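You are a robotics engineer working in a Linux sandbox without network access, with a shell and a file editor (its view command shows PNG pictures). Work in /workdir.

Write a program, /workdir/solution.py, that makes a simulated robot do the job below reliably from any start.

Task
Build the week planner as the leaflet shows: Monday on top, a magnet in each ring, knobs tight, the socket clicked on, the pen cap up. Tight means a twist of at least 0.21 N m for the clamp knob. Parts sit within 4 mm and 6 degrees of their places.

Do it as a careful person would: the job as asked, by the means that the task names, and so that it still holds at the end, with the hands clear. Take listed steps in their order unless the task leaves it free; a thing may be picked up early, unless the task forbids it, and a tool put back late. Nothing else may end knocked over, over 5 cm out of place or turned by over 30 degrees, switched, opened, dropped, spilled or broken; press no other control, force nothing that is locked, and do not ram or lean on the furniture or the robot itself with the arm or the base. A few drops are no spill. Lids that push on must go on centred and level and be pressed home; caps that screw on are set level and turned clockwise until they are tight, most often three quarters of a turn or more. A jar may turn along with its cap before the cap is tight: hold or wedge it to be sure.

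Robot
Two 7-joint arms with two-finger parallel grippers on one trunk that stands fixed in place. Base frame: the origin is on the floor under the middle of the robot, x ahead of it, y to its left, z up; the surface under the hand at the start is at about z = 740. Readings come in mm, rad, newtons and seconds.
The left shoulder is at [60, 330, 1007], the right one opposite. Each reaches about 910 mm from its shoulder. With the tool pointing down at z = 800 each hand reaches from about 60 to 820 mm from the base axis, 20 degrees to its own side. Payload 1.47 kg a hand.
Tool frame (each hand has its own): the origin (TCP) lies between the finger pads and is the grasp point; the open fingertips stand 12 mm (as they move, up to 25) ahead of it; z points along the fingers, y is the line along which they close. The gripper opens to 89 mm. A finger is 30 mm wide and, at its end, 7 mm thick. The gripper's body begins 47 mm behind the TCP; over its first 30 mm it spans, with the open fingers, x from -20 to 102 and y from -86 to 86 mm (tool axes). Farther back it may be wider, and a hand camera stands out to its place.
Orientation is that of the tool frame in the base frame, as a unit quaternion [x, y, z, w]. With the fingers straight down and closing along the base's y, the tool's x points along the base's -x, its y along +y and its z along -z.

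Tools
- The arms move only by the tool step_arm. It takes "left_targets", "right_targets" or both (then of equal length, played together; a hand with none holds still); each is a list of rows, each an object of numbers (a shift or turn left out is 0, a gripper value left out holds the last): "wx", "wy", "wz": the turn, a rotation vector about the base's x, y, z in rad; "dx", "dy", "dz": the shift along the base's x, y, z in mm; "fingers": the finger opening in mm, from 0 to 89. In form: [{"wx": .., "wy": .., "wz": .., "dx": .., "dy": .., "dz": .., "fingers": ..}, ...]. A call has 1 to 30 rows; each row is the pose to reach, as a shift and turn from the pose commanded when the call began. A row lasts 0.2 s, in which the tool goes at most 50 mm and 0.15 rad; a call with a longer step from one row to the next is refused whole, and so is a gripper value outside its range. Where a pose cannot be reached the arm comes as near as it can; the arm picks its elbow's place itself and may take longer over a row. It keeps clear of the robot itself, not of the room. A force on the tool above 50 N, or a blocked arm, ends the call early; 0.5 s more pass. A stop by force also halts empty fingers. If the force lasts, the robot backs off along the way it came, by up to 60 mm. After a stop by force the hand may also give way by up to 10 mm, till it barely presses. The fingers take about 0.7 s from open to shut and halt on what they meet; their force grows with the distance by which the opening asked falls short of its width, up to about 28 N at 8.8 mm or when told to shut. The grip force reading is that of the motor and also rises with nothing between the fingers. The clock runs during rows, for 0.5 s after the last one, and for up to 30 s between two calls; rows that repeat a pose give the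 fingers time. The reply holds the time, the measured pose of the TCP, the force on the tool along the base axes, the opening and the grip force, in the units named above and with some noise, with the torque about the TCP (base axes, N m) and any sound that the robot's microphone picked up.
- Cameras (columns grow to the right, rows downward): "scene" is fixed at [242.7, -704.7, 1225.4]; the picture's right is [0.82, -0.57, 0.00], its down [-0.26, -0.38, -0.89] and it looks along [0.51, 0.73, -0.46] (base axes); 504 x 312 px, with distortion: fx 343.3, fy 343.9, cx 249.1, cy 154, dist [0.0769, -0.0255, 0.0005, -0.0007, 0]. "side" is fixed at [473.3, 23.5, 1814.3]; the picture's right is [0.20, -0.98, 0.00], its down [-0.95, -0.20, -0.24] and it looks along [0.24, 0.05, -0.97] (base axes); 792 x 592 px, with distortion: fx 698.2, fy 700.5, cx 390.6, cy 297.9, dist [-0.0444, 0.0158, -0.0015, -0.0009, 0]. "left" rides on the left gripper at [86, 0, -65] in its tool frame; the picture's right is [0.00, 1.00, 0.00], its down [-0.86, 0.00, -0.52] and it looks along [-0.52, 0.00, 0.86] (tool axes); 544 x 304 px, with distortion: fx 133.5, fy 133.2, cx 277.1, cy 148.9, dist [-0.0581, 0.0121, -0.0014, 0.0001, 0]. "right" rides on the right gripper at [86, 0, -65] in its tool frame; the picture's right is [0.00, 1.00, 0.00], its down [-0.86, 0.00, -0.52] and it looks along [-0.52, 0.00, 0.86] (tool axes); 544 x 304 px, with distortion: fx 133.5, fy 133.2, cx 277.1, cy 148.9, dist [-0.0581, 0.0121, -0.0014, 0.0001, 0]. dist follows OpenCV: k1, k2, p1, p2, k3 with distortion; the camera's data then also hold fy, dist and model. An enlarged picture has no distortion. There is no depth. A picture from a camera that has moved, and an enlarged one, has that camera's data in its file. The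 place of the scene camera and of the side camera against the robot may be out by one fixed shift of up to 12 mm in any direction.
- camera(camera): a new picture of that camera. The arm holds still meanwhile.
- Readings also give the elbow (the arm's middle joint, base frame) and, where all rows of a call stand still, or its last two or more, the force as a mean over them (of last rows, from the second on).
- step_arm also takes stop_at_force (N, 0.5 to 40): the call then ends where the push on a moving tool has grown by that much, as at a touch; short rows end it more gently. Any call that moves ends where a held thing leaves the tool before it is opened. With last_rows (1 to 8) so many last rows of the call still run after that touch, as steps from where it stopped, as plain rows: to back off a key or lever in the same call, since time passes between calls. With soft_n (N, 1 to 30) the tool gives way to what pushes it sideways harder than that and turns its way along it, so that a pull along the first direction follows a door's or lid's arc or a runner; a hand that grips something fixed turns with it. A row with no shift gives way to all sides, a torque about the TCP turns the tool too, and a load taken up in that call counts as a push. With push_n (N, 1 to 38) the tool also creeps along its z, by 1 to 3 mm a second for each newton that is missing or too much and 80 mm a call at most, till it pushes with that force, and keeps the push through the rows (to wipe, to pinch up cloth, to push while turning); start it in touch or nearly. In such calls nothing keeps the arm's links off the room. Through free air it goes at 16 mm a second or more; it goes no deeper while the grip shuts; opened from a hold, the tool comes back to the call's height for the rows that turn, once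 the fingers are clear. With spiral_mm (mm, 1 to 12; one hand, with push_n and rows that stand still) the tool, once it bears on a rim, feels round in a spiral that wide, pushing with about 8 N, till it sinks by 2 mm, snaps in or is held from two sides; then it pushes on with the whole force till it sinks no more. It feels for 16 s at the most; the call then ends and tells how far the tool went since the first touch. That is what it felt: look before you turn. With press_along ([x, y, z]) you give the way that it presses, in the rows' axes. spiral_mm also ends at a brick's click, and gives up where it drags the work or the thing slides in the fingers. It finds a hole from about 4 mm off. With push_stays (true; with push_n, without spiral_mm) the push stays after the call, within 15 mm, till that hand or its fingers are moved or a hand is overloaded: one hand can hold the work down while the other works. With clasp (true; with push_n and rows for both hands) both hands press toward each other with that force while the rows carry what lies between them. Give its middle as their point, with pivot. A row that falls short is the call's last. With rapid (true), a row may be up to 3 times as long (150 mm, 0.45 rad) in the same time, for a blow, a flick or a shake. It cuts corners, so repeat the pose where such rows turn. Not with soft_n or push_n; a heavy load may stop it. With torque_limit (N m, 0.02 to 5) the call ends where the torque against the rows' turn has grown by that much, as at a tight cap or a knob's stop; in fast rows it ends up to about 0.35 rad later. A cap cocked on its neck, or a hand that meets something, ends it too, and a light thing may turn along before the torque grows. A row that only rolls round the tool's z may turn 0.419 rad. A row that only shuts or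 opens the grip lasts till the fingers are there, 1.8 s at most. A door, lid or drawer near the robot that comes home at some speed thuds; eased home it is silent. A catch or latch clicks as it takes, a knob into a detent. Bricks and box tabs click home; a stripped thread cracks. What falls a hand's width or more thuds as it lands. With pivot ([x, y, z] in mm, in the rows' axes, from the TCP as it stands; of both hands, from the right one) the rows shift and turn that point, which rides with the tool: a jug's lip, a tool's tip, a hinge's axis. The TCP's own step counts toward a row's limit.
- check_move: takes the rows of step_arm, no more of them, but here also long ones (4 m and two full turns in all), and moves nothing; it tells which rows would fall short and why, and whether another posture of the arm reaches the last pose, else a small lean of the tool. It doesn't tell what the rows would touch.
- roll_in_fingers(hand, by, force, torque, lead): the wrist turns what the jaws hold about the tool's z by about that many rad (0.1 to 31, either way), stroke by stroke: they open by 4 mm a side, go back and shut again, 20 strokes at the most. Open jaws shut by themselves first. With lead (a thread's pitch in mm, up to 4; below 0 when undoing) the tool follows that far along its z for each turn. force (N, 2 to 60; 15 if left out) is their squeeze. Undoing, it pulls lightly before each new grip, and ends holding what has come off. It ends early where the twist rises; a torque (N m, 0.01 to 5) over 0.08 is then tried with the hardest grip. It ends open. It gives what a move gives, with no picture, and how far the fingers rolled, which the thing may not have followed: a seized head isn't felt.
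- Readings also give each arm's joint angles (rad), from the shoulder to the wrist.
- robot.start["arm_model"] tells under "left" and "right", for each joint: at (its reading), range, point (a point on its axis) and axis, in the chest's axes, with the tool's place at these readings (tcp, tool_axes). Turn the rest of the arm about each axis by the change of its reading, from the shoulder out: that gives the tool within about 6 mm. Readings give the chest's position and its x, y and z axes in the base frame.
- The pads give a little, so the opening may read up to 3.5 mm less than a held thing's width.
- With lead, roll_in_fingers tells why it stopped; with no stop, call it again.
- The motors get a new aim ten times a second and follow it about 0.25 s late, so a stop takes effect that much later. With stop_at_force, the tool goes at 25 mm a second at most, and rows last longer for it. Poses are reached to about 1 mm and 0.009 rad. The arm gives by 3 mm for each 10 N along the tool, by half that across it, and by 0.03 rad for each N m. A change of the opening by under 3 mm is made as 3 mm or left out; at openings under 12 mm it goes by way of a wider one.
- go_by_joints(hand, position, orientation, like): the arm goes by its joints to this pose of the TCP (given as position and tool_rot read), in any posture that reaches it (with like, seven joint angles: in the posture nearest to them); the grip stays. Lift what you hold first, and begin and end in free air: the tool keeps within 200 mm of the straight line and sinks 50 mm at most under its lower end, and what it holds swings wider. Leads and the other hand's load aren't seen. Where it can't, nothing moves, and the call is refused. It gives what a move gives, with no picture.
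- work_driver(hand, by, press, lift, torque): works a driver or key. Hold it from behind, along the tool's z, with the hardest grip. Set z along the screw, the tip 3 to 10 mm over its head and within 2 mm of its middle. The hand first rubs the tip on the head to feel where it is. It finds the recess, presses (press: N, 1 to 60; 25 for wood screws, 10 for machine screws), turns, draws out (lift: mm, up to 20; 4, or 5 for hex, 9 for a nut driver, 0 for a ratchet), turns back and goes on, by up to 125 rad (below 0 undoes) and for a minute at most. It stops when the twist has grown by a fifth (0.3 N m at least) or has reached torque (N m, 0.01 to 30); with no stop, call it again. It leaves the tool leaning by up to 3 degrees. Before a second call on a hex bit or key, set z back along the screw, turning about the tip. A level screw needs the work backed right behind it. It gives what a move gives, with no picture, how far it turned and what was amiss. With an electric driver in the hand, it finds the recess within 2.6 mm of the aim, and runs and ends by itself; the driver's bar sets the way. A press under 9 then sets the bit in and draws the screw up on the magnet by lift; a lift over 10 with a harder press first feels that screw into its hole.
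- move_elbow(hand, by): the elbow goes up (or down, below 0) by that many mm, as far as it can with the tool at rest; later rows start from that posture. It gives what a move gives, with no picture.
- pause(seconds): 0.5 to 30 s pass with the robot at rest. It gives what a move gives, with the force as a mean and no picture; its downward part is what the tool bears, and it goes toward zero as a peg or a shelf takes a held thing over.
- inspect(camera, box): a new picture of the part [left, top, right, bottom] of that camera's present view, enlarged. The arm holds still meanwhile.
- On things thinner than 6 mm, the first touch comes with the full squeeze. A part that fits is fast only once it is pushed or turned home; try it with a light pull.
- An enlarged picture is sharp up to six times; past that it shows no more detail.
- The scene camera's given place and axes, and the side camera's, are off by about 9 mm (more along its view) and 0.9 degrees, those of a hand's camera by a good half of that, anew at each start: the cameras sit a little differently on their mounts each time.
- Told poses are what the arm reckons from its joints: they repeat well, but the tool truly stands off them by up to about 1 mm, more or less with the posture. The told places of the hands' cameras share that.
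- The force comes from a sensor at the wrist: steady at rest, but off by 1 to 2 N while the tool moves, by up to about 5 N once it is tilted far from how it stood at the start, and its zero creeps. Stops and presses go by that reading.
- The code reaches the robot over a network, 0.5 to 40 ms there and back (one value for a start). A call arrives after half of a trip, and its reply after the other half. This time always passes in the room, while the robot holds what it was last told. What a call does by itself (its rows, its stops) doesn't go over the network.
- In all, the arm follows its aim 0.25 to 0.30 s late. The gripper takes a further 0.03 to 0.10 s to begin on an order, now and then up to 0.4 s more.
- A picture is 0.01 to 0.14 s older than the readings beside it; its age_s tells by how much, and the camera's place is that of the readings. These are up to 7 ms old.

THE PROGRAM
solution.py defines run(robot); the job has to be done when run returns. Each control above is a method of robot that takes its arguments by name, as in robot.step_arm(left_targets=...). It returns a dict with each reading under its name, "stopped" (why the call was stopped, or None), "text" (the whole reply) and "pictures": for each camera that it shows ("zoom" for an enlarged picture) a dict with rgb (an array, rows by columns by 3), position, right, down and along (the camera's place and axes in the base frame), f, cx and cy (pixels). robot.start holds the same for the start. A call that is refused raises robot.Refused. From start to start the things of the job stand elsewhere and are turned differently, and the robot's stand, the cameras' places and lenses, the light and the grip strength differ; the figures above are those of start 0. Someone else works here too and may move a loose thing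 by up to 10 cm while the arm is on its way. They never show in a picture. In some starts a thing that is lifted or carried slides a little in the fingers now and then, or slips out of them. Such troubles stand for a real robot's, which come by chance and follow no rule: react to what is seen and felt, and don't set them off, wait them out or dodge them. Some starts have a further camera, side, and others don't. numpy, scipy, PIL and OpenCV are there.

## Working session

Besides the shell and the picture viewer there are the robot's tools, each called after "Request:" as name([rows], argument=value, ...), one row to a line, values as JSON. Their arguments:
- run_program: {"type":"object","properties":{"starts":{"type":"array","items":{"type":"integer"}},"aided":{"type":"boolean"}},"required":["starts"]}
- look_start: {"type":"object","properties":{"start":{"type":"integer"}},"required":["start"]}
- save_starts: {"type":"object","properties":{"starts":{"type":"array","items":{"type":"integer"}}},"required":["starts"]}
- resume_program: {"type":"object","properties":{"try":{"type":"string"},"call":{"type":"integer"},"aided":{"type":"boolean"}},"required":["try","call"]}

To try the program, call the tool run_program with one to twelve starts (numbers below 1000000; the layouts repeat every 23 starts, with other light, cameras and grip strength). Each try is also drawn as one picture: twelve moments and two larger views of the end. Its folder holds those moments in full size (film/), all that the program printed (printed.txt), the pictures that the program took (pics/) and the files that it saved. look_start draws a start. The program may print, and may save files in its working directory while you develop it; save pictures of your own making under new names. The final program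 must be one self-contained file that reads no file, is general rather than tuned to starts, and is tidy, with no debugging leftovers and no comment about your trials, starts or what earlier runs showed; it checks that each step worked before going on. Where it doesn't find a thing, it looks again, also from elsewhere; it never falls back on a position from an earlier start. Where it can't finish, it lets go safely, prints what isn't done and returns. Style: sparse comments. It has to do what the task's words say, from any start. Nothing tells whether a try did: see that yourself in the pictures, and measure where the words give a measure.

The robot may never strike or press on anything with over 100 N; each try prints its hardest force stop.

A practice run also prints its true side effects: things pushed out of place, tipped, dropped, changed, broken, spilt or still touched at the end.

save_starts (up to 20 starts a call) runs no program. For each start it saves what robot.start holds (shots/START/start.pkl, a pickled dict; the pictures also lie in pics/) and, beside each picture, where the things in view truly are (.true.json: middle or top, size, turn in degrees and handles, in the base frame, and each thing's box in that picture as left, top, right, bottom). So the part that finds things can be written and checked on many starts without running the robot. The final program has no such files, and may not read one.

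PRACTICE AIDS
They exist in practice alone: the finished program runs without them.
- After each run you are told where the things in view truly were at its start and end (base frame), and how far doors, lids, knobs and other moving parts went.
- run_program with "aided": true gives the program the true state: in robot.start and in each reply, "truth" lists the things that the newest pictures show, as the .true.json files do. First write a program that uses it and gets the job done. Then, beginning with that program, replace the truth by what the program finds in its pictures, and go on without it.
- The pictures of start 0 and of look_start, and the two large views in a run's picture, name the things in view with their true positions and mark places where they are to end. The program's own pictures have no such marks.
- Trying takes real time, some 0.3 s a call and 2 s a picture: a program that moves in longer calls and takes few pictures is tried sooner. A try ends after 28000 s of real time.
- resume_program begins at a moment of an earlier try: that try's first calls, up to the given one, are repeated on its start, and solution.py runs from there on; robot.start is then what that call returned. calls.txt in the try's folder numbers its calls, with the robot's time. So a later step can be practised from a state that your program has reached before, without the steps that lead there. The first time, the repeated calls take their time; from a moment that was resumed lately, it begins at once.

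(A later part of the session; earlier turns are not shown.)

```bash
cd /workdir && cat src/e_motion.py src/g_plan.py
```

```text
def effort(q, other):
    change = q - other
    whirl = np.maximum(np.abs(change[..., 4] + change[..., 6]) - 3, 0)
    return 0.7 * np.linalg.norm(change * JOINT_WEIGHTS, axis=-1) + 0.3 * whirl


def joint_line(q, other, step=0.035):
    return np.linspace(q, other, 2 + int(np.sum(np.abs(other - q) * JOINT_WEIGHTS) / step))


class Part:
    """A thing with a shape, lying loose or riding on a hand or on another part."""

    def __init__(self, name, kind):
        self.name, self.kind, self.shape = name, kind, kind.shape
        self.carrier = self.offset = self.hold = self.looks = None

    @property
    def pose(self):
        if self.carrier is None:
            return self.offset
        return None if self.carrier.pose is None else self.carrier.pose @ self.offset

    @property
    def centre(self):
        return placed(self.pose, self.shape.middle)

    @property
    def boxes(self):
        return self.shape.boxes.at(self.pose)

    def put(self, T, carrier=None):
        if T is not None and carrier is None:
            T = shifted(T, max(TABLE - placed(T, self.shape.corners)[:, 2].min(), 0) * Z)
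        self.carrier, self.offset = carrier, T if carrier is None else inverse(carrier.pose) @ T

    def regrip(self, T):
        """Notes that the part sits otherwise in the fingers."""
        self.put(T, self.carrier)
        self.hold = Hold(inverse(self.offset), self.hold.width, 0)

    def check_held(self):
        if not self.hold.fits(self.carrier.width):
            self.put(None)
            raise Trouble(f'the {self.name} has slipped out')

    def is_at(self, T, slack):
        if self.pose is None:
            return False
        points = self.shape.corners * (Z if self.kind.round else 1)
        return min(np.abs(placed(self.pose, points) - placed(T @ spin, points)).max() for spin in self.kind.spins) < slack

    def rides(self, carrier):
        return self.carrier is carrier or isinstance(self.carrier, Part) and self.carrier.rides(carrier)


class Room:
    """The robot's latest readings and everything known to stand around it."""

    def __init__(self, robot):
        self.robot, self.readings = robot, dict(robot.start)
        self.parts, self.snaps, self.random = [], 0, np.random.default_rng(0)
        self.fixtures = {'table': Boxes.spanning([(470, 1500), (-900, 900), (TABLE - 60, TABLE)]),
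                         'trunk': Boxes.spanning([(-120, 130), (-210, 210), (300, 1150)]),
                         'leaflet': Boxes.spanning([(820, 1200), (-400, 400), (TABLE, TABLE + 320)]),
                         'rack': Boxes.spanning([(490, 950), (-600, 600), (TABLE, TABLE + 50)])}
        self.arms = self.left, self.right = Arm(self, 'left'), Arm(self, 'right')

    def call(self, control, **arguments):
        try:
            reply = getattr(self.robot, control)(**arguments)
        except self.robot.Refused as refusal:
            raise Trouble(f'{control} was refused: {refusal}')
        self.readings.update(reply)
        self.snaps += any(line.startswith('heard') and 'snap' in line for line in reply['text'].splitlines())
        return reply

    def boxes(self, skip=()):
        return Boxes.join(part.boxes for part in self.parts if part.pose is not None and part not in skip)


class Arm:
    def __init__(self, room, hand):
        start = room.robot.start
        self.room, self.hand, self.side = room, hand, 1 if hand == 'left' else -1
        self.chain = Chain(start['arm_model'][hand], frame(start['chest position'], np.transpose(start['chest axes'])))
        self.lens = lens = start['pictures'][hand]
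        axes = Rotation.from_matrix(np.c_[lens['right'], lens['down'], lens['along']]).as_matrix()
        self.mount = inverse(self.pose) @ frame(lens['position'], axes)
        self.white, self.aim = np.ones(3), self.pose

    def reading(self, name):
        return np.array(self.room.readings[f'{self.hand}_{name}'], float)

    @property
    def pose(self):
        return frame(self.reading('position'), Rotation.from_quat(self.reading('tool_rot')).as_matrix())

    @property
    def joints(self):
        return self.reading('joint angles')

    @property
    def width(self):
        return float(np.clip(self.reading('grip_width'), 0, 89))

    @property
    def wrench(self):
        return np.array([self.reading('wrist_force'), self.reading('ft_torque')])

    @property
    def other(self):
        return self.room.right if self is self.room.left else self.room.left

    @property
    def load(self):
        return [part for part in self.room.parts if part.rides(self)]

    def hand_boxes(self, opening=None):
        """The gripper and what it holds, in the tool frame."""
        held = [part.shape.boxes.at(inverse(self.pose) @ part.pose) for part in self.load]
        return Boxes.join([gripper_boxes(self.width if opening is None else opening)] + held)

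    def body(self):
        centres, radii = self.chain.spheres(self.chain.forward(self.joints)[3])
        links = Boxes(centres[0], np.tile(np.eye(3), (len(radii), 1, 1)), np.outer(radii, [0.9] * 3))
        return Boxes.join([links, gripper_boxes(self.width).at(self.pose)])

    def obstacles(self, skip=()):
        return Boxes.join([*self.room.fixtures.values(), self.room.boxes(self.load + list(skip)), self.other.body()])

    def link_room(self, q, obstacles):
        centres, radii = self.chain.spheres(self.chain.forward(q)[3])
        return (obstacles.distances(centres.reshape(-1, 3)).min(0).reshape(len(centres), -1) - radii)[:, 1:].min(1)

    def postures(self, poses, obstacles, count=40):
        """Postures at the first pose from which the tool can run on through the others, and their costs."""
        q = self.chain.postures(poses[0])
        if not len(q):
            return q, np.zeros(0)
        order = np.argsort(self.chain.discomfort(q))[:1 + len(q) * 3 // 4]
        way = [T for A, B in zip(poses, poses[1:]) for T in between(A, B, 35)]
        trail, good = self.chain.follow(q[order[::1 + len(order) // count]], poses[:1] + way)
        flat, shape = trail.reshape(-1, 7), trail.shape[:2]
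        good &= self.link_room(flat, obstacles).reshape(shape).min(1) > 8
        good &= self.chain.agility(flat).reshape(shape).min(1) > (0.045 if way else 0)
        return trail[good, 0], self.chain.discomfort(flat).reshape(shape).max(1)[good]

    def path_check(self, goal):
        """A test of whether a close row of postures keeps the arm clear on its way to the goal."""
        obstacles, hand, ends = self.obstacles(), self.hand_boxes(), self.chain.forward([self.joints, goal])[0]
        slack = [min(hand.at(T).clearance(obstacles), MARGIN) - 4 for T in ends]
        ceiling = max(ends[:, 2, 3].max() + 80, TABLE + 380)
        edge = min(ends[:, 0, 3].min() - 30, 420 if self.load else 300)

        def clear(q):
            poses = self.chain.forward(q)[0]
            at = poses[:, :3, 3]
            if at[:, 2].max() > ceiling or at[:, 0].min() < edge or self.link_room(q, obstacles).min() < 5:
                return False
            need = np.min([s + 0.2 * np.linalg.norm(at - T[:3, 3], axis=1) for s, T in zip(slack, ends)], 0)
            return all(hand.at(poses[i]).clearance(obstacles) >= min(need[i], MARGIN)
                       for i in np.argsort(np.arange(len(q)) % 7))

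        return clear

    def low_route(self, goal):
        """A path on which the joints turn evenly while the load keeps low and off the table's edge, in case it slips."""
        start, clear, random = self.joints, self.path_check(goal), self.room.random
        ends = self.chain.forward([start, goal])[0]
        (A, B), twist, tracks = np.c_[ends[:, :3, 3], [0, 1]], gap(*ends)[1], []
        for stray in np.linspace(0, 1, 400):
            stops = A + (B - A) * np.sort(random.uniform(size=(2, 3)), 0)[:, [0, 0, 1, 2]]
            stops[:, :3] += stray * random.uniform((-190, -130, 0), (130, 130, 260 * stray), (2, 3))
            tracks.append(np.vstack([A, stops, B]))

        def exposure(track):
            steps, (x, _, z, _) = np.diff(track, axis=0), np.linspace(track[:-1], track[1:], 4).T
            harm = np.exp((TABLE_EDGE - x) / np.maximum(0.8 * (z - TABLE), 25)) + (z - TABLE) / 600
            return harm.mean(1) @ np.maximum(np.linalg.norm(steps[:, :3], axis=1) / PACE[0], steps[:, 3] * twist / PACE[1])

        paces = np.r_[[1 / 20] * 3, len(joint_line(start, goal))]
        for track in sorted(tracks, key=exposure):
            track = np.vstack([np.linspace(a, b, 2 + int(np.linalg.norm((b - a) * paces))) for a, b in zip(track, track[1:])])
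            q = self.chain.nudged(start + track[:, 3:] * (goal - start), track[:, :3])
            if self.chain.margins(q[1:]).min() > 0 and np.abs(np.diff(q, axis=0)).max() < 0.15 and clear(q):
                return q
        return None

    def route(self, goal):
        """Postures to pass by straight lines in joint space, found by growing a tree of moves from either end."""
        start, clear, random = self.joints, self.path_check(goal), self.room.random
        if clear(joint_line(start, goal)):
            return [start, goal]
        ends, trees = self.chain.forward([start, goal])[0], [[[start]], [[goal]]]
        for attempt in range(400):
            mine, theirs = trees[attempt % 2], trees[1 - attempt % 2]
            aim = start + (goal - start) * random.uniform(size=7) + random.normal(size=7) * (0.15 + attempt / 600)
            if attempt < 60:
                end, across = ends[attempt % 2], (ends[1 - attempt % 2] - ends[attempt % 2])[:3, 3]
                offset = random.normal(size=3) * 30 + Z * (40 + 12 * (attempt % 20))
                offset += attempt // 20 * random.uniform(0, 0.6) * across
                aim = self.chain.follow(mine[0], between(end, shifted(end, offset), 60))[0][0, -1]
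            aim = np.clip(aim, *self.chain.limits.T)
            branch = min(mine, key=lambda path: effort(path[-1], aim))
            if not clear(joint_line(branch[-1], aim)):
                continue
            mine.append(branch + [aim])
            for other in sorted(theirs, key=lambda path: effort(path[-1], aim))[:3]:
                if clear(joint_line(aim, other[-1])):
                    path, stops = (mine[-1] + other[::-1])[::-1 if attempt % 2 else 1], [0]
                    while stops[-1] < len(path) - 1:
                        stops.append(next(j for j in range(len(path) - 1, stops[-1], -1)
                                          if j == stops[-1] + 1 or clear(joint_line(path[stops[-1]], path[j]))))
                    return [path[i] for i in stops]
        return None

    def travel(self, T, *arguments, **options):
        if not self.reach(T, *arguments, **options):
            raise Trouble(f'the {self.hand} arm has no way to {T[:3, 3].round()}')

    def reach(self, T, then=(), like=None, opening=None, avoid=()):
        """Goes to T through free air, in a posture fit for the straight moves that follow; tells whether it could."""
        if self.hand_boxes().at(T).clearance(self.obstacles()) < 0:
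            return False
        goals, costs = self.postures([T, *then], Boxes.join([self.obstacles(), *avoid]))
        goals = goals[np.argsort(costs + effort(goals, self.joints if like is None else like))]
        routes, move = ((self.low_route, self.route), self.glide) if self.load else ((self.route,), self.swing)
        for route, goal in itertools.product(routes, goals[::1 + len(goals) // 4]):
            path = route(goal)
            if path is not None and move(path, T):
                self.rows([T], opening)
                return True
        return False

    def swing(self, path, T):
        """Runs through the postures in hops; tells whether the robot took them all."""
        hops = [q for a, b in zip(path, path[1:])
                for q in np.linspace(a, b, 2 + int(np.max(np.abs(b - a) * JOINT_WEIGHTS) / 0.8))[1:]]
        return all(map(self.hop, hops, [*self.chain.forward(hops)[0][:-1], T]))

    def glide(self, path, T):
        """Carries a load gently: the tool follows the path in rows, and hops only set the posture right."""
        way = np.vstack([joint_line(a, b, 0.01) for a, b in zip(path, path[1:])])
        poses = self.chain.forward(way)[0]
        paces = np.cumsum([0] + [max(np.divide(gap(A, B), PACE)) for A, B in zip(poses, poses[1:])])
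        marks = np.searchsorted(paces, np.linspace(0, paces[-1], 2 + int(paces[-1]))[1:-1])
        way, poses = np.vstack([way[marks], path[-1]]), [*poses[marks], T]
        obstacles = self.obstacles()
        while poses:
            trail = self.chain.follow([self.joints], poses[:30])[0][0]
            near = np.max(np.abs(trail - way[:30]) * JOINT_WEIGHTS, 1) < 0.25
            safe = (self.chain.agility(trail) > 0.07) & (self.chain.margins(trail) > 0) & (self.link_room(trail, obstacles) > 5)
            count = int(np.cumprod(near & safe).sum())
            if count and self.rows(poses[:count]):
                raise Trouble(f'the {self.hand} arm was stopped on its way')
            count = count or min(2, len(poses))
            if not self.hop(way[count - 1], poses[count - 1]):
                return False
            way, poses = way[count:], poses[count:]
        return True

    def hop(self, q, T):
        try:
            reply = self.room.call('go_by_joints', hand=self.hand, position=T[:3, 3].tolist(), like=q.tolist(),
                                   orientation=Rotation.from_matrix(T[:3, :3]).as_quat().tolist())
        except Trouble:
            return False
        self.aim = self.pose if reply['stopped'] else T
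        if reply['stopped']:
            raise Trouble(f'the {self.hand} arm was stopped on its way')
        return True

    def rows(self, poses, opening=None, **options):
        rows = []
        for T in poses:
            shift, twist = (T - self.aim)[:3, 3].round(1), turn_vector(T[:3, :3] @ self.aim[:3, :3].T).round(3)
            rows.append(dict(zip(('dx', 'dy', 'dz', 'wx', 'wy', 'wz'), np.r_[shift, twist].tolist())))
            if opening is not None:
                rows[-1]['fingers'] = float(opening)
        stopped = self.room.call('step_arm', **{f'{self.hand}_targets': rows}, **options)['stopped']
        self.aim = self.pose if stopped else frame(self.aim[:3, 3] + shift, turn(twist) @ self.aim[:3, :3])
        return stopped

    def line(self, T, step=25.0, **options):
        """Moves straight to T; tells why it stopped short, if it did."""
        while True:
            poses = between(self.aim, T, step)
            stopped = self.rows(poses[:30], **options)
            if stopped or len(poses) <= 30:
                return stopped

    def shift(self, offset, step=25.0, **options):
        return self.line(shifted(self.aim, offset), step, **options)

    def weigh(self):
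        """The force and torque on the wrist at rest."""
        self.rows([self.aim])
        return self.wrench

    def grip(self, opening):
        self.rows([self.aim] * 2, opening)

    def picture(self, points=None, least=91):
        """An enlarged picture of the region round the points; without points, of the whole view."""
        camera, lens = self.pose @ self.mount, self.lens
        size = np.array(lens['rgb'].shape[1::-1], float)
        low, high = np.zeros(2), size
        if points is not None:
            local = placed(inverse(camera), points)
            flat = local[:, :2] / np.maximum(local[:, 2:], 10)
            r2 = np.minimum(np.sum(flat ** 2, 1, keepdims=True), 5)
            pixels = flat * (1 + lens['dist'][0] * r2 + lens['dist'][1] * r2 ** 2) * lens['f'] + [lens['cx'], lens['cy']]
            low, high = np.clip(pixels.min(0), 0, size), np.clip(pixels.max(0), 0, size)
            span = size * np.clip(np.max((high - low + 8) / size), least / size[0], 1)
            low = np.clip((low + high - span) / 2, 0, size - span)
            high = low + span
        picture = self.room.call('inspect', camera=self.hand, box=np.r_[low, high].tolist())['pictures']['zoom']
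        return View(picture, camera, self.white).block(Boxes.join([gripper_boxes(self.width).at(self.pose), self.other.body()]))

    def calibrate(self):
        """Finds how the camera really sits from pictures of the hand's own fingers over bare table."""
        shots = []
        for opening in (22, 55, 89):
            self.grip(opening)
            corners = [(x, y, 10) for x in (-35, 22) for y in (-64, 64)]
            shots.append((finger_outline(self.width), self.picture(placed(self.pose, corners))))
        for sigma in ((4, 4, 7, 0.6, 0.6, 0.6), (1, 1, 1.5, 0.4, 0.4, 0.4)):
            for _, view in shots:
                view.pose, view.blockers = self.mount, Boxes.join([])
            fit = Fit(shots, np.eye(4), sigma, axes=self.mount[:3, :3], pivot=self.mount[:3, 3])
            self.mount = inverse(fit.pose) @ self.mount
        return fit.score

    def sees_from(self, T, points, screens):
        """The share of the points that the camera would see with the tool at T."""
        camera = T @ self.mount
        local = placed(inverse(camera), points)
        within = np.all(np.abs(local[:, :2]) < local[:, 2:] * [1.5, 1.0], 1)
        return np.mean(within & ~Boxes.join([screens, gripper_boxes(89).at(T).only(np.arange(13))]).hide(points, camera[:3, 3], 0))


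# ---------------------------------------------------------------- planning how to hold things

HOVER = 60.0


def backed(tool, distance=HOVER):
    return shifted(tool, -distance * tool[:3, 2])


class Spot:
    """Where a part is met: the poses that serve equally, the straight way out and the holds that suit."""

    def __init__(self, poses, lift=45 * Z, suits=lambda hold: True, loose=False):
        self.poses, self.lift, self.suits, self.loose, self.known = poses, lift, suits, loose, {}

    def way_out(self, tool):
        """Where the empty hand goes: back along its fingers, or up out of a deep seat."""
        return shifted(tool, self.lift) if np.linalg.norm(self.lift) > 62 and tool[2, 2] < -0.8 else backed(tool)


class Berth:
    """One arm's way to take or leave a part at a spot with one hold."""

    def __init__(self, arm, hold, spot, pose, grasp, opening, postures, costs):
        self.arm, self.hold, self.spot, self.pose, self.grasp, self.opening = arm, hold, spot, pose, grasp, opening
        self.postures, self.costs, self.cost = postures, costs, costs.min() + hold.cost / 2


class Leg:
    """A carry by one arm from one berth to another."""

    def __init__(self, take, leave):
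        costs = (take.costs[:, None] + leave.costs + 1.5 * effort(take.postures[:, None], leave.postures)
                 + 0.5 * effort(take.postures, take.arm.joints)[:, None])
        twist = gap(take.pose @ take.grasp, leave.pose @ leave.grasp)[1]
        self.take, self.leave, self.cost = take, leave, costs.min() + take.hold.cost + twist / 200
        self.like = take.postures[costs.min(1).argmin()]


def total_cost(legs):
    return sum(leg.cost for leg in legs)


class Planner:
    """Finds holds, and stops on the way, with which a part gets from where it is to where it belongs."""

    def __init__(self, room, part, ignore=()):
        self.room, self.part = room, part
        self.holds = sorted(part.kind.holds, key=lambda hold: hold.cost)
        skip = [other for other in room.parts if other is part or other.rides(part) or other in ignore]
        self.obstacles = Boxes.join([*room.fixtures.values(), room.boxes(skip)])

    def opening(self, hold, tool, spot):
        """The widest opening with which the hand comes and goes untouched, and the room that it has."""
        shut = gripper_boxes(hold.width)
        if any(shut.at(shifted(tool, spot.lift * s)).clearance(self.obstacles, 5) < 1 for s in (0, 0.3, 0.6, 1)):
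            return None, 0
        for spare in (20, 13, 8):
            opening = min(hold.width + spare, 89)
            hand = gripper_boxes(opening)
            way = (spot.way_out(tool) - tool)[:3, 3]
            room = min(hand.at(shifted(tool, s * way)).clearance(self.obstacles, 9) for s in (0, 0.2, 0.5, 1))
            if room > 1 + spare / 8:
                return opening, min(room, spare / 2)
        return None, 0

    def berth(self, arm, hold, spot):
        """The cheapest way for this arm to meet the part at the spot with this hold, if there is any."""
        if (arm, hold) not in spot.known:
            grasps = [hold.tool, *hold.leans * spot.loose] if spot.suits(hold) else []
            found = (self.berth_with(arm, hold, spot, grasp) for grasp in grasps)
            spot.known[arm, hold] = next(filter(None, found), None)
        return spot.known[arm, hold]

    def berth_with(self, arm, hold, spot, grasp):
        tools = [pose @ grasp for pose in spot.poses]
        stretch = np.array([np.linalg.norm(backed(tool, 247)[:3, 3] - arm.chain.points[1]) for tool in tools])
        found, tried = [], 0
        for i in np.argsort(np.abs(stretch - 470)):
            tool = tools[i]
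            blind = placed(tool, arm.mount[:3, 3])[2] < TABLE + 25
            if blind or stretch[i] > 715 or tool[2, 2] > 0.3 or len(found) > 2 or tried > 5:
                continue
            opening, room = self.opening(hold, tool, spot)
            if opening is not None:
                tried += 1
                postures, costs = arm.postures([tool, shifted(tool, spot.lift), spot.way_out(tool)], self.obstacles, 10)
                if len(costs):
                    costs += 2 / (room + 1) + (grasp is not hold.tool)
                    found.append(Berth(arm, hold, spot, spot.poses[i], grasp, opening, postures, costs))
        return min(found, key=lambda berth: berth.cost, default=None)

    def berths(self, spot, limit=30):
        """For each arm, the berths at the spot with the best holds."""
        return [berth for arm in self.room.arms
                for berth in itertools.islice(filter(None, (self.berth(arm, h, spot) for h in self.holds)), limit)]

    def direct(self, start, end, choices=None, enough=8):
        """The cheapest single carry from start to end, as a list of one leg or none."""
        found = []
        first, second = (start, end) if len(start.poses) < len(end.poses) else (end, start)
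        for hold, arm in choices or itertools.product(self.holds, self.room.arms):
            if len(found) >= enough and hold.cost > found[-1].take.hold.cost + 0.01 or len(found) >= 3 * enough:
                break
            if end.suits(hold) and self.berth(arm, hold, first) and self.berth(arm, hold, second):
                found.append(Leg(self.berth(arm, hold, start), self.berth(arm, hold, end)))
        return sorted(found, key=lambda leg: leg.cost)[:1]

    def relay(self, start, stops, end):
        """Two carries, with a new hold taken at one of the stops."""
        choices = [[(b.hold, b.arm) for b in sorted(self.berths(spot), key=lambda b: b.hold.cost)] for spot in (start, end)]
        found = []
        for stop in stops if all(choices) else ():
            legs = self.direct(start, stop, choices[0], 3)
            legs += self.direct(stop, end, choices[1], 3) if legs else []
            found += [legs] * (len(legs) == 2)
            if len(found) >= 4:
                break
        return min(found, key=total_cost, default=[])

    def handover(self, start, end):
        """Two carries, with the part passed from hand to hand."""
        pairs = [(a, b) for a in self.berths(start) for b in self.berths(end) if a.arm is not b.arm]
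        found = []
        for a, b in sorted(pairs, key=lambda pair: pair[0].cost + pair[1].cost):
            tools = [a.hold.tool, b.hold.tool]
            hands = [Boxes.join(gripper_boxes(c.hold.width + 20).at(backed(c.hold.tool, s)) for s in (0, HOVER)) for c in (a, b)]
            span = backed(tools[0], 200)[:3, 3] - backed(tools[1], 200)[:3, 3]
            if np.linalg.norm(span) < 220 or hands[0].clearance(hands[1]) < 16:
                continue
            middle = (tools[0][:3, 3] + tools[1][:3, 3]) / 2
            for ahead, at in (((0.5, 0, -1), (590, 0, TABLE + 170)), ((1, 0, -0.5), (590, 0, TABLE + 200)),
                              ((0.5, 0, -1), (520, 0, TABLE + 290)), ((1, 0, -0.5), (580, 0, TABLE + 340))):
                R = Rotation.align_vectors([a.arm.side * Y, unit(np.array(ahead, float))],
                                           [unit(span), tools[0][:3, 2] + tools[1][:3, 2]])[0].as_matrix()
                spot = Spot([frame(at - R @ middle, R)], 0 * Z)
                if self.part.shape.boxes.at(spot.poses[0]).clearance(self.obstacles) > 25:
                    give, take = self.berth(a.arm, a.hold, spot), self.berth(b.arm, b.hold, spot)
                    if give and take:
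                        found.append([Leg(a, give), Leg(take, b)])
                        break
            if len(found) >= 6:
                break
        return min(found, key=total_cost, default=[])
```

```bash
cd /workdir && cat src/h_handling.py
```

```text
# ---------------------------------------------------------------- looking, taking and setting down

STATIONS = (('left', 600, 340), ('right', 610, -300), ('right', 600, 30))
SPARE_STATIONS = (('left', 520, 560), ('right', 520, -540), ('left', 520, 150), ('right', 690, -380), ('right', 520, -140))
WORK_AREA = (-600, 715)
RETRIES = 8
ABOVE_RIM = 25.0
SEARCH = ((0, 0), (0, 1.8), (0, -1.8), (1.8, 0), (-1.8, 0), (0, 3.5), (0, -3.5), (3.5, 0), (-3.5, 0))
RELAY_POINTS = ((640, -220), (600, 0), (540, 0), (540, -200), (540, 200), (620, -480), (620, 520), (480, -330), (480, 330))


def grown(part, T, margin):
    low, high = part.shape.low - margin, part.shape.high + margin
    return placed(T, list(itertools.product(*zip(low, high))))


def places_near(part):
    return [np.clip(part.centre[:2], (600, -450), (x, 450)) for x in (680, 600)] + list(RELAY_POINTS)


class Handler:
    """Keeps track of the parts and moves them about."""

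    def __init__(self, room):
        self.room, self.edge, self.reserved = room, None, Boxes.join([])
        self.surveys, self.handled = 0, None

    def start(self):
        for arm in self.room.arms:
            for x, y in ((600, 330), (640, 470), (680, 200)):
                arm.travel(frame((x, y * arm.side, TABLE + 250), tool_axes(0, 30)))
                if arm.calibrate() > 0.6:
                    break
            else:
                raise Trouble(f'the {arm.hand} camera does not show its fingers clearly')
            view = arm.picture()
            ground = np.array([(x, y, TABLE) for x in range(520, 860, 8) for y in range(-560, 560, 8)])
            arm.white = np.median(view.values(view.image, ground[view.sees(ground)]), 0) / TABLE_COLOUR
        self.survey()

    def overview(self, stations):
        views = []
        for hand, x, y in stations:
            arm, y = getattr(self.room, hand), y + (0, 0, 50, -50)[self.surveys % 4]
            try:
                self.make_way(arm.other, np.array([x, y, TABLE + 280]))
                arm.travel(frame((x, y, TABLE + 280), tool_axes(0, 30)), opening=89)
            except Trouble:
                continue
            tall = self.room.boxes([part for part in self.room.parts if part.carrier is None])
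            for near, far in ((x - 110, x + 220), (x + 190, x + 520)):
                view = arm.picture([(near, y - 290, TABLE), (far, y + 290, TABLE)])
                views.append(view.block(Boxes.join([view.blockers, tall])))
        return views

    def survey(self):
        """Finds the loose parts that are not where they were, from further stations if need be."""
        views = self.overview(STATIONS)
        if self.edge is None:
            chart = Map(views)
            self.edge = chart.table_edge()
            self.room.fixtures.update(leaflet=chart.leaflet(), rack=chart.rack(self.edge))
        former = {part: part.pose for part in self.room.parts if part.carrier is None}
        lost = [part for part in former if part is self.handled or part.pose is None or self.gone(part, views)]
        for part in lost:
            part.put(None)
        if not self.identify(lost, former, views):
            self.identify(lost, former, views + self.overview(SPARE_STATIONS))
        for part in lost:
            part.put(former[part] if part.pose is None else part.pose)
        self.surveys += 1

    def gone(self, part, views):
        sighting = self.sight(part.kind, part.pose, views)
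        return sighting.fit.count > 10 and (sighting.quality < 0.25 or not part.is_at(sighting.pose, 6))

    def identify(self, parts, former, views):
        """Looks for those of the parts whose places are unknown; tells whether all were found."""
        chart = Map(views)
        ground = np.stack(np.broadcast_arrays(chart.XS[:, None], chart.YS, TABLE + 1), -1)
        behind = self.room.fixtures['leaflet'].distances(ground.reshape(-1, 3)).min(0, initial=99) < 5
        allowed = ~behind.reshape(ground.shape[:2]) & (ground[..., 0] > self.edge) & (np.abs(ground[..., 1]) < 700)
        for kind in dict.fromkeys(part.kind for part in parts if part.pose is None):
            alike = [part for part in self.room.parts if part.kind is kind]
            guesses = [guess for up in kind.ups for guess in chart.guesses(kind, up, allowed, len(alike) + 2)]
            sightings = [(merit, self.sight(kind, self.supported(kind, T), views)) for merit, T in guesses]
            for merit, sighting in sorted(sightings, key=lambda s: -s[0] / 2 - s[1].quality):
                part, least = next((part for part in alike if part.pose is None), None), 0.35 if self.surveys else 0.53
                if part and merit / 2 + sighting.quality > least and self.vacant(kind, sighting.pose):
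                    likely = frame(R=about(Z, -90)) if former[part] is None else former[part]
                    pose = min((sighting.pose @ flip for flip in kind.lookalikes), key=lambda T: gap(T, likely)[1])
                    sigma = (4, 4, 0.3, 0, 0, 2)
                    part.put(Sighting(kind, pose, sighting.views, sigma).best_lookalike(sigma).pose)
                    if self.surveys and (part is self.handled or not part.is_at(likely, 6)):
                        self.examine(part)
        return all(part.pose is not None for part in parts)

    def vacant(self, kind, T):
        """Tells whether a part could be at T; once things have fallen, it may lie on others, or across its like."""
        boxes, long = kind.shape.boxes.at(T), T[:3, :3] @ kind.long
        for other in self.room.parts:
            if other.pose is not None and other.boxes.clearance(boxes) < -5:
                across = kind.slender and other.kind.slender and abs(long @ other.pose[:3, :3] @ other.kind.long) < 0.97
                if not self.surveys or other.kind.colour == kind.colour and not across:
                    return False
        return self.room.fixtures['leaflet'].clearance(boxes) > -8

    def examine(self, part):
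        """Measures a part that may have fallen anyhow in three close views, and forgets it if they do not show it."""
        kind, guess, views = part.kind, part.pose, []
        arm = self.room.left if part.centre[1] > self.room.parts[0].centre[1] else self.room.right
        self.make_way(arm.other, part.centre)
        for line in unit(np.array([(1, 1, -1.3), (1, 0, -3), (1, -1, -1.3)])):
            with contextlib.suppress(Trouble):
                self.watch(arm, placed(guess, kind.inner), 2 * line, [part], dips=(45, 70))
                views.append(self.view_of(arm, part, 80 if kind.slender else 35, shade=0.9 if kind.colour == 'light' else 0.4))
        if views:
            sighting = fallen_sighting(kind, guess, views, self.edge + 3, self.room.random, self.supported)
            part.put(None)
            part.put(sighting.pose if sighting.quality > 0.3 and self.vacant(kind, sighting.pose) else None)

    def supported(self, kind, T):
        """A pose on the table, raised if the part lies in the rack, on the base or in its cradle."""
        foot, base = np.r_[placed(T, kind.shape.middle)[:2], TABLE - 1.5], self.room.parts[0]
        floors = [(self.room.fixtures['rack'], RACK_FLOOR)]
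        if base.pose is not None and not kind.slender:
            floors += [(base.boxes, height) for height in (POCKET_FLOOR, PLATE_TOP, RIDGE_TOP)]
        heights = [height for boxes, height in floors if boxes.distances(foot[None] + height * Z).min(initial=9) < 0.1]
        return shifted(T, max([kind.cradle, *heights]) * Z)

    @staticmethod
    def sight(kind, T, views, sigma=(5, 5, 0.5, 0, 0, 4)):
        corners = placed(T, kind.shape.corners[::3])

        def sharpness(view):
            return view.sees(corners).mean() ** 3 * view.f / np.sum((view.eye - corners.mean(0)) ** 2)

        return Sighting(kind, T, sorted(views, key=sharpness)[-2:], sigma)

    def make_way(self, arm, point, distance=330):
        """Sends an idle arm off to its own side if it is near the point."""
        if not arm.load and (arm.body().distances(point[None]).min() < distance - 120 or arm.pose[1, 3] * arm.side < 200):
            self.park(arm)

    def park(self, arm):
        places = ((430, 520, 270, 20), (480, 480, 320, 45), (520, 440, 300, 70))
        if not any(arm.reach(frame((x, y * arm.side, TABLE + z), tool_axes(0, pitch))) for x, y, z, pitch in places):
            raise Trouble(f'the {arm.hand} arm cannot get out of the way')

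    def view_of(self, arm, part, margin=12, shade=0.4):
        view, fixtures = arm.picture(grown(part, part.pose, margin)), self.room.fixtures
        view.shade = shade
        return view.block(Boxes.join([view.blockers, self.room.boxes([part]), fixtures['rack'], fixtures['leaflet']]))

    def look_at(self, arm, part):
        """Measures a part where it lies or is held; fails if it is no longer there."""
        view, kind, held = self.view_of(arm, part, 18), part.kind, isinstance(part.carrier, Arm)
        sigma = (1.5, 1.5, 1.5, 0.5, 0.5, 0.5) if held else (4, 4, 1, 0.2, 0.2, 3)
        sighting = Sighting(kind, part.pose, [view], sigma).or_slid(sigma)
        if held and sighting.quality < 0.45:
            return
        if sighting.quality < 0.3:
            raise Trouble(f'the {part.name} is not where it was')
        doubtful = sighting.marks and sighting.mismatch > 0.3
        best = sighting.best_lookalike(np.array(sigma) / 2, 0.15) if doubtful else sighting
        sunk = 0 if held else (part.centre - placed(best.pose, part.shape.middle))[2]
        part.put(shifted(best.pose, sunk * Z), part.carrier)
        if best is not sighting:
            raise Trouble(f'the {part.name} lies another way round')

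    def look_in_hand(self, arm, part):
        """Follows how the part slides in the fingers by comparing looks; fails if it has slipped out."""
        part.check_held()
        tool, views, kind = arm.pose, [self.view_of(arm, part)], part.kind
        grasp = tool[:3, :3], tool[:3, 3]
        if part.looks is None:
            sighting = Sighting(kind, part.pose, views, (1.5, 0.3, 0.7, 0.2, 0.4, 0.3), *grasp)
            across = tool[:3, 0] @ (placed(sighting.pose, part.shape.middle) - part.centre)
            part.put(shifted(part.pose, across * tool[:3, 0] * (not kind.slender)), arm)
            part.looks = inverse(tool) @ sighting.pose
            return
        former, wide = tool @ part.looks, (3, 0.2, 3, 0.2, 3, 0.2)
        same = Sighting(kind, former, views, (0.5, 0.2, 0.5, 0.2, 0.3, 0.2), *grasp)
        moved = Sighting(kind, former, views, wide, *grasp).or_slid(wide)
        if moved.fit.score > max(same.fit.score + 0.15, 0.3) and moved.quality > same.quality:
            part.regrip(moved.pose @ inverse(former) @ part.pose)
            part.looks = inverse(tool) @ moved.pose

    def watch(self, arm, points, line, skip, avoid=(), dips=(12, 27, 45)):
        """Takes a free hand to where its camera sees the points, as nearly along the line as may be."""
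        centre, distance = (points.min(0) + points.max(0)) / 2, 150 + 0.35 * np.linalg.norm(np.ptp(points, axis=0))
        screens = Boxes.join([arm.other.body(), self.room.boxes(skip)])
        obstacles, hand, stands = Boxes.join([arm.obstacles(), *avoid]), gripper_boxes(89), []
        for yaw, dip, lean, far in itertools.product(range(-100, 101, 20), dips, (15, 35), (1, 1.3)):
            sight, R = about(Z, yaw) @ about(Y, dip) @ X, tool_axes(yaw, 121 - dip - lean)
            T = frame(centre - far * distance * sight - R @ arm.mount[:3, 3], R)
            cost = far / 3 + yaw * arm.side / 900 + max(TABLE + 120 - T[2, 3], 0) / 150
            stands.append((cost - abs(sight @ line) - 1.5 * arm.sees_from(T, points, screens), T))
        fit = (T for _, T in sorted(stands, key=lambda stand: stand[0])
               if hand.at(T).clearance(obstacles) > 25 and arm.postures([T], obstacles, 10)[1].min(initial=99) < 5)
        if not any(arm.reach(T, opening=89, avoid=avoid) for T in itertools.islice(fit, 6)):
            raise Trouble(f'the {arm.hand} hand has nowhere to watch from')

    def view_on_site(self, arm, part, points, least=0.48):
        """A view of the part whose camera pose is trued up by what it shows of the planner so far."""
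        base, built = self.room.parts[0], Shape(2.5)
        for other in self.room.parts:
            if other is base or other.rides(base) and other is not part:
                built.include(other.shape, inverse(base.pose) @ other.pose)
        view = arm.picture(points)
        hands, view.shade = view.blockers, 0.4
        loose = self.room.boxes([other for other in self.room.parts if other is base or other.rides(base) and other is not part])
        fit = Fit([(built.done(), view.block(Boxes.join([hands, loose])))], base.pose, (2, 2, 2, 0.3, 0.3, 0.4), pivot=points.mean(0))
        if fit.score < least:
            raise Trouble('the base is not where it was')
        view.pose = base.pose @ inverse(fit.pose) @ view.pose
        return view.block(Boxes.join([hands, self.room.boxes([part])]))

    def follow_base(self, arm, part, points):
        """Takes a view on site and notes from it how the planner has shifted on the table."""
        base, view, centre = self.room.parts[0], self.view_on_site(arm, part, points, 0.3), points.mean(0)
        drift = arm.pose @ arm.mount @ inverse(view.pose)
        drift = shifted(turned(np.eye(4), about(Z, heading(drift[:3, 0])), centre), flattened(placed(drift, centre) - centre, Z))
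        base.put(drift @ base.pose)
        view.pose = drift @ view.pose
        return view

    def line_up(self, part, seat):
        """Measures how a held part stands to the rim of its seat; the fingers hide so much of a short one that it takes both cameras."""
        arm, kind, ends = part.carrier, part.kind, grown(part, seat, 20)
        tool, points = arm.pose, np.vstack([grown(part, part.pose, 15), ends, ends - 20 * Z])
        views = [self.view_on_site(arm.other, part, points)]
        if not kind.slender:
            with contextlib.suppress(Trouble):
                views.append(self.view_on_site(arm, part, points))
        sigma, grasp = (3, 0.5, 3, 0.3, 2, 0.3), (tool[:3, :3], tool[:3, 3])
        best = Sighting(kind, part.pose, views, sigma, *grasp).or_slid(sigma)
        for angle in (8, -8, 16, -16, 24, -24):
            if best.quality < 0.4:
                other = Sighting(kind, turned(part.pose, about(tool[:3, 1], angle), tool[:3, 3]), views, sigma, *grasp)
                best = other if other.quality > max(best.quality + 0.1, 0.4) else best
        if best.marks and best.mismatch > 0.3:
            best = best.best_lookalike(np.array(sigma) / 4, 0.15)
        change = gap(best.pose, part.pose)
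        if best.quality > 0.3:
            part.regrip(best.pose)
            part.looks = None
        return change[0] < 8 and change[1] < 5 if best.quality > 0.3 else not kind.slender

    def confirm(self, arm, part):
        """Checks that a part sits where it was put."""
        sigma = (2, 2, 2, 1, 1, 1)
        sighting = Sighting(part.kind, part.pose, [self.view_on_site(arm, part, grown(part, part.pose, 30))], sigma)
        if sighting.quality < 0.25 or np.linalg.norm(placed(sighting.pose, part.shape.middle) - part.centre) > 4:
            part.put(part.pose)
            raise Trouble(f'the {part.name} is not in its place')

    def take(self, part, leg):
        berth, giver, self.handled = leg.take, part.carrier, part
        arm, hold = berth.arm, berth.hold
        if not isinstance(giver, Arm):
            part.put(berth.pose, giver)
            self.make_way(arm.other, part.centre)
        tool = part.pose @ berth.grasp
        arm.travel(backed(tool), [tool, shifted(tool, berth.spot.lift)], leg.like, berth.opening)
        self.look_at(arm, part)
        tool = part.pose @ berth.grasp
        if arm.line(backed(tool, 35)) or arm.line(tool, 5, stop_at_force=8):
            arm.line(backed(tool))
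            raise Trouble(f'something is in the way of the {part.name}')
        arm.grip(max(hold.width - 12, 0))
        if not hold.fits(arm.width) or arm.width > hold.width + 2.5:
            arm.grip(berth.opening)
            arm.line(backed(tool))
            raise Trouble(f'the {part.name} is not between the fingers')
        part.put(arm.pose @ inverse(hold.tool), arm)
        part.hold, part.looks = hold, None
        self.look_in_hand(arm, part)
        if isinstance(giver, Arm):
            giver.grip(min(giver.width + 16, 89))
            giver.line(backed(giver.aim))
            self.park(giver)
        else:
            arm.shift(berth.spot.lift, 15)
        self.look_in_hand(arm, part)

    def carry(self, part, berth):
        """Brings the held part to where its straight way into the spot begins."""
        arm = berth.arm
        tool = berth.pose @ inverse(part.offset)
        self.make_way(arm.other, tool[:3, 3])
        arm.travel(shifted(tool, berth.spot.lift), [tool, berth.spot.way_out(tool)])
        self.look_in_hand(arm, part)

    def bring(self, part, goal):
        """Carries the part to just before the goal, changing the hold on the way if need be."""
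        if part.pose is None:
            raise Trouble(f'the {part.name} is not to be seen')
        if isinstance(part.carrier, Arm):
            berth = Planner(self.room, part).berth(part.carrier, part.hold, goal)
            if berth:
                self.carry(part, berth)
                return berth
            self.put_away(part.carrier, part)
        for _ in range(4):
            planner, start = Planner(self.room, part), self.here(part)
            legs = planner.direct(start, goal)
            if not legs and part.kind.slender:
                legs = planner.handover(start, goal)
            if legs:
                for leg in legs:
                    self.take(part, leg)
                    self.carry(part, leg.leave)
                return legs[-1].leave
            if not planner.berths(start, 1):
                self.clear_round(part)
                continue
            yaws = (0, 90, 180, 270)[:1 if part.kind.round and part.pose[2, 2] > 0.9 else 4]
            legs = planner.relay(start, self.free_spots(part, RELAY_POINTS, part.kind.ups, yaws), goal)
            if not legs:
                on_side = self.free_spots(part, RELAY_POINTS, part.kind.ups[-1:], yaws)
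                legs = next(filter(None, (planner.direct(start, stop) for stop in on_side)), [])
            if not legs:
                break
            self.take(part, legs[0])
            self.carry(part, legs[0].leave)
            self.set_down(part, legs[0].leave)
        raise Trouble(f'there is no way to bring the {part.name} to its place')

    def attempt(self, step, *arguments):
        """Runs a step; after a mishap it frees the hands, looks round again and repeats it."""
        for mishaps in itertools.count():
            try:
                if mishaps:
                    self.recover()
                return step(*arguments)
            except Trouble:
                if mishaps == RETRIES:
                    raise

    def recover(self):
        for arm in self.room.arms:
            self.free_hand(arm)
        self.survey()

    def free_hand(self, arm):
        """Puts down what the hand holds and draws it back from whatever is near."""
        for part in [part for part in self.room.parts if part.carrier is arm]:
            self.put_away(arm, part)
        if arm.hand_boxes().at(arm.pose).clearance(arm.obstacles()) < 8:
            arm.line(backed(arm.aim), 10, stop_at_force=10)

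    def stand_clear(self):
        for step, arm in itertools.product((self.free_hand, self.park), self.room.arms):
            with contextlib.suppress(Trouble):
                step(arm)

    def put_away(self, arm, part):
        """Sets a held part down wherever its hold allows."""
        if not part.hold.fits(arm.width):
            return part.put(None)
        planner, kind = Planner(self.room, part), part.kind
        for rise in (0, 5, 12, 24):
            for spot in self.free_spots(part, places_near(part), kind.ups, (0, 90, 45, 135)):
                for poses in (spot.poses, [T @ flip for T in spot.poses for flip in kind.lookalikes]):
                    berth = planner.berth(arm, part.hold, Spot([shifted(T, rise * Z) for T in poses], spot.lift))
                    if berth:
                        self.carry(part, berth)
                        return self.set_down(part, berth)
        raise Trouble(f'there is no room to put the {part.name} down')

    def insert(self, part, goal, depth, suits=lambda hold: True, press=5.0, slack=3.0):
        """Brings a part over a seat of this depth and lowers it in; where it catches on the rim, it tries round about."""
        spot, offsets = Spot([goal @ spin for spin in part.kind.spins], (depth + ABOVE_RIM) * Z, suits), list(SEARCH)
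        for _ in range(3):
            berth = self.bring(part, spot)
            arm, goal, rim = berth.arm, berth.pose, shifted(berth.pose, depth * Z)
            lowered = arm.body().at(frame(-spot.lift))
            points = np.vstack([placed(T, part.kind.inner[:30]) for T in (part.pose, rim, goal)])
            line = arm.pose[:3, 1] * (1 if part.kind.slender else 0.2)
            self.watch(arm.other, points, line, [part], [lowered, lowered.at(frame(-HOVER * arm.pose[:3, 2]))])
            aside = unit(np.cross(Z, arm.pose[:3, 1]))
            while offsets and self.line_up(part, rim):
                across, along = offsets.pop(0)
                if self.lower(part, shifted(goal, across * aside + along * np.cross(aside, Z)), depth, press) < slack:
                    return berth
                arm.shift((goal[2, 3] - part.pose[2, 3]) * Z + spot.lift, 8)
                part.check_held()
            if not offsets:
                break
        raise Trouble(f'the {part.name} does not go in')

    @staticmethod
    def lower(part, goal, depth, press):
        """Moves a held part to its seat in small steps, giving way sideways, till it bears; tells what is left to go."""
        arm, tool, up = part.carrier, goal @ inverse(part.offset), goal[:3, 2]
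        arm.line(shifted(tool, (depth + ABOVE_RIM) * up), 10)
        rest, height, nudges = arm.weigh(), depth + 3, 0
        arm.line(shifted(tool, (depth + 4) * up), 5, stop_at_force=5)
        while height > -6:
            stopped = arm.line(shifted(tool, height * up), 4, stop_at_force=press + 3)
            force, torque = arm.wrench - rest
            push, reached = force @ up, (part.pose - goal)[:3, 3] @ up
            side = force - push * up
            if reached > 4.5 and (stopped or push > 3.5 or abs(torque @ tool[:3, 1]) > 0.25 and push > 1.2):
                if np.linalg.norm(side) < 0.5 or nudges == 4:
                    break
                tool, height, nudges = shifted(tool, 0.8 * unit(side)), reached - 0.3, nudges + 1
            elif stopped or push > press:
                break
            else:
                tool = shifted(tool, 0.2 * (side - np.clip(side, -0.6, 0.6)))
                height -= 1 if height > depth - 6 or height < 4.5 else min(height - 4, 10)
        return (part.pose - goal)[:3, 3] @ up

    def clear_round(self, part):
        """Drags a flat part into the open, or moves aside the neighbour that keeps the fingers off a part."""
        if np.ptp(placed(part.pose, part.shape.corners)[:, 2]) < 10 and self.drag(part):
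            return
        loose = [other for other in self.room.parts[1:] if other.carrier is None and other.pose is not None]
        for other in sorted(loose, key=lambda p: p.boxes.clearance(part.boxes, 99))[:4]:
            if other is not part and Planner(self.room, part, [other]).berths(self.here(part), 1):
                return self.move_aside(other, part.boxes)
        raise Trouble(f'the {part.name} is out of reach')

    def drag_ways(self, part):
        """Ways into the open for a flat part, first along its length and then nearer: the corner and the end."""
        fixtures, along = self.room.fixtures, part.pose[:3, :3] @ part.kind.long
        others = Boxes.join([fixtures['rack'], fixtures['leaflet'], self.room.boxes([part])])
        least, planner = min(part.boxes.clearance(others), 6) - 1.5, Planner(self.room, part)
        ways = itertools.product(range(-300, 301, 20), range(-40, 200, 20))
        for slide, pull in sorted(ways, key=lambda way: np.abs(way).sum()):
            corner, end = slide * along, slide * along - pull * X
            offsets = [*np.linspace(0 * X, corner, 12), *np.linspace(corner, end, 6)]
            if (self.on_table(part, shifted(part.pose, end)) and part.boxes.at(frame(end)).clearance(others) > 15
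                    and all(part.boxes.at(frame(offset)).clearance(others) > least for offset in offsets)
                    and planner.berths(Spot([shifted(part.pose, end + 20 * X)]), 1)):
                yield corner, end, offsets

    def drag(self, part):
        """Slides a flat part into the open with two fingertips pressed on its top; tells whether there was a way."""
        start, along, opening = part.pose, part.pose[:3, :3] @ part.kind.long, 70
        top = np.r_[part.centre[:2], placed(start, part.shape.corners)[:, 2].max()]
        ahead = heading(np.cross(along, Z)) % 180
        for corner, end, offsets in itertools.islice(self.drag_ways(part), 12):
            for pitch, yaw, arm in itertools.product((15, 30), (ahead, ahead - 180), self.room.arms):
                R = tool_axes(yaw, pitch)
                tool, obstacles = frame(top - R @ (-16, 0, fingertip(opening)), R), arm.obstacles([part])
                poses = [shifted(tool, offset) for offset in (50 * Z, 0 * Z, corner, end, end + 50 * Z)]
                room = min(gripper_boxes(opening).at(shifted(tool, offset)).clearance(obstacles) for offset in offsets)
                if room > 2 and len(arm.postures(poses, obstacles, 10)[1]):
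                    self.make_way(arm.other, top)
                    arm.travel(poses[0], poses[1:], opening=opening)
                    self.look_at(arm, part)
                    tool = part.pose @ inverse(start) @ tool
                    arm.line(shifted(tool, 8 * Z))
                    arm.line(shifted(tool, -5 * Z), 1, stop_at_force=7)
                    if not arm.shift(corner, 10):
                        arm.shift(end - corner, 10)
                    arm.shift(50 * Z)
                    part.put(shifted(part.pose, end))
                    self.look_at(arm, part)
                    return True
        return False

    def move_aside(self, part, away_from=None):
        planner, start = Planner(self.room, part), self.here(part)
        up = max(part.kind.ups, key=lambda v: abs(v @ part.pose[2, :3]))
        up = up * np.sign(up @ part.pose[2, :3])
        yaw = heading(part.pose[:3, :3] @ part.kind.resting(up)[0, :3])
        for spot in self.free_spots(part, places_near(part), [up], [yaw], away_from):
            for leg in planner.direct(start, spot):
                self.take(part, leg)
                self.carry(part, leg.leave)
                return self.set_down(part, leg.leave)
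        raise Trouble(f'the {part.name} cannot be moved aside')

    def let_go(self, part, berth, carrier=None):
        arm = berth.arm
        part.put(berth.pose, carrier)
        arm.grip(berth.opening)
        arm.line(berth.spot.way_out(arm.aim), 20)

    def set_down(self, part, berth):
        arm = berth.arm
        tool = berth.pose @ inverse(part.offset)
        if not arm.line(shifted(tool, 5 * Z), 5, stop_at_force=8):
            arm.line(shifted(tool, -1.5 * Z), 1, stop_at_force=6)
        self.let_go(part, berth)
        self.look_at(arm, part)

    def free_spots(self, part, near, ups, yaws, away_from=None):
        """Clear places on the table, nearest first to each of the given points in turn."""
        taken = Boxes.join([self.room.boxes([part]), self.reserved, self.room.fixtures['leaflet'],
                            self.room.fixtures['rack'], away_from or self.reserved])
        grid = np.array([(x, y) for x in np.arange(self.edge + 40, 800, 20) for y in range(-560, 580, 20)])
        for (up, yaw), point in itertools.product(itertools.product(ups, yaws), near):
            for x, y in grid[np.argsort(np.linalg.norm(grid - point, axis=1))[:250]]:
                T = part.kind.resting(up, x, y, yaw)
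                if self.on_table(part, T) and part.shape.boxes.at(T).clearance(taken) > 27:
                    yield Spot([T @ spin for spin in part.kind.spins], (30 if part.kind.round else 45) * Z)
                    break

    def on_table(self, part, T):
        x, y, _ = placed(T, part.shape.corners).T
        return x.min() > self.edge + 22 and y.min() > WORK_AREA[0] and y.max() < WORK_AREA[1]

    def here(self, part):
        """The spot where a part lies, with a lift that takes it out of any seat."""
        others = self.room.boxes([other for other in self.room.parts if other is part or other.rides(part)])
        lifts = range(30 if part.kind.round else 45, 200, 15)
        lift = next((z for z in lifts if part.boxes.at(frame(z * Z)).clearance(others) > 1), 45)
        return Spot([part.pose @ spin for spin in part.kind.spins], (lift + 10 * (lift > 45)) * Z, loose=True)
```

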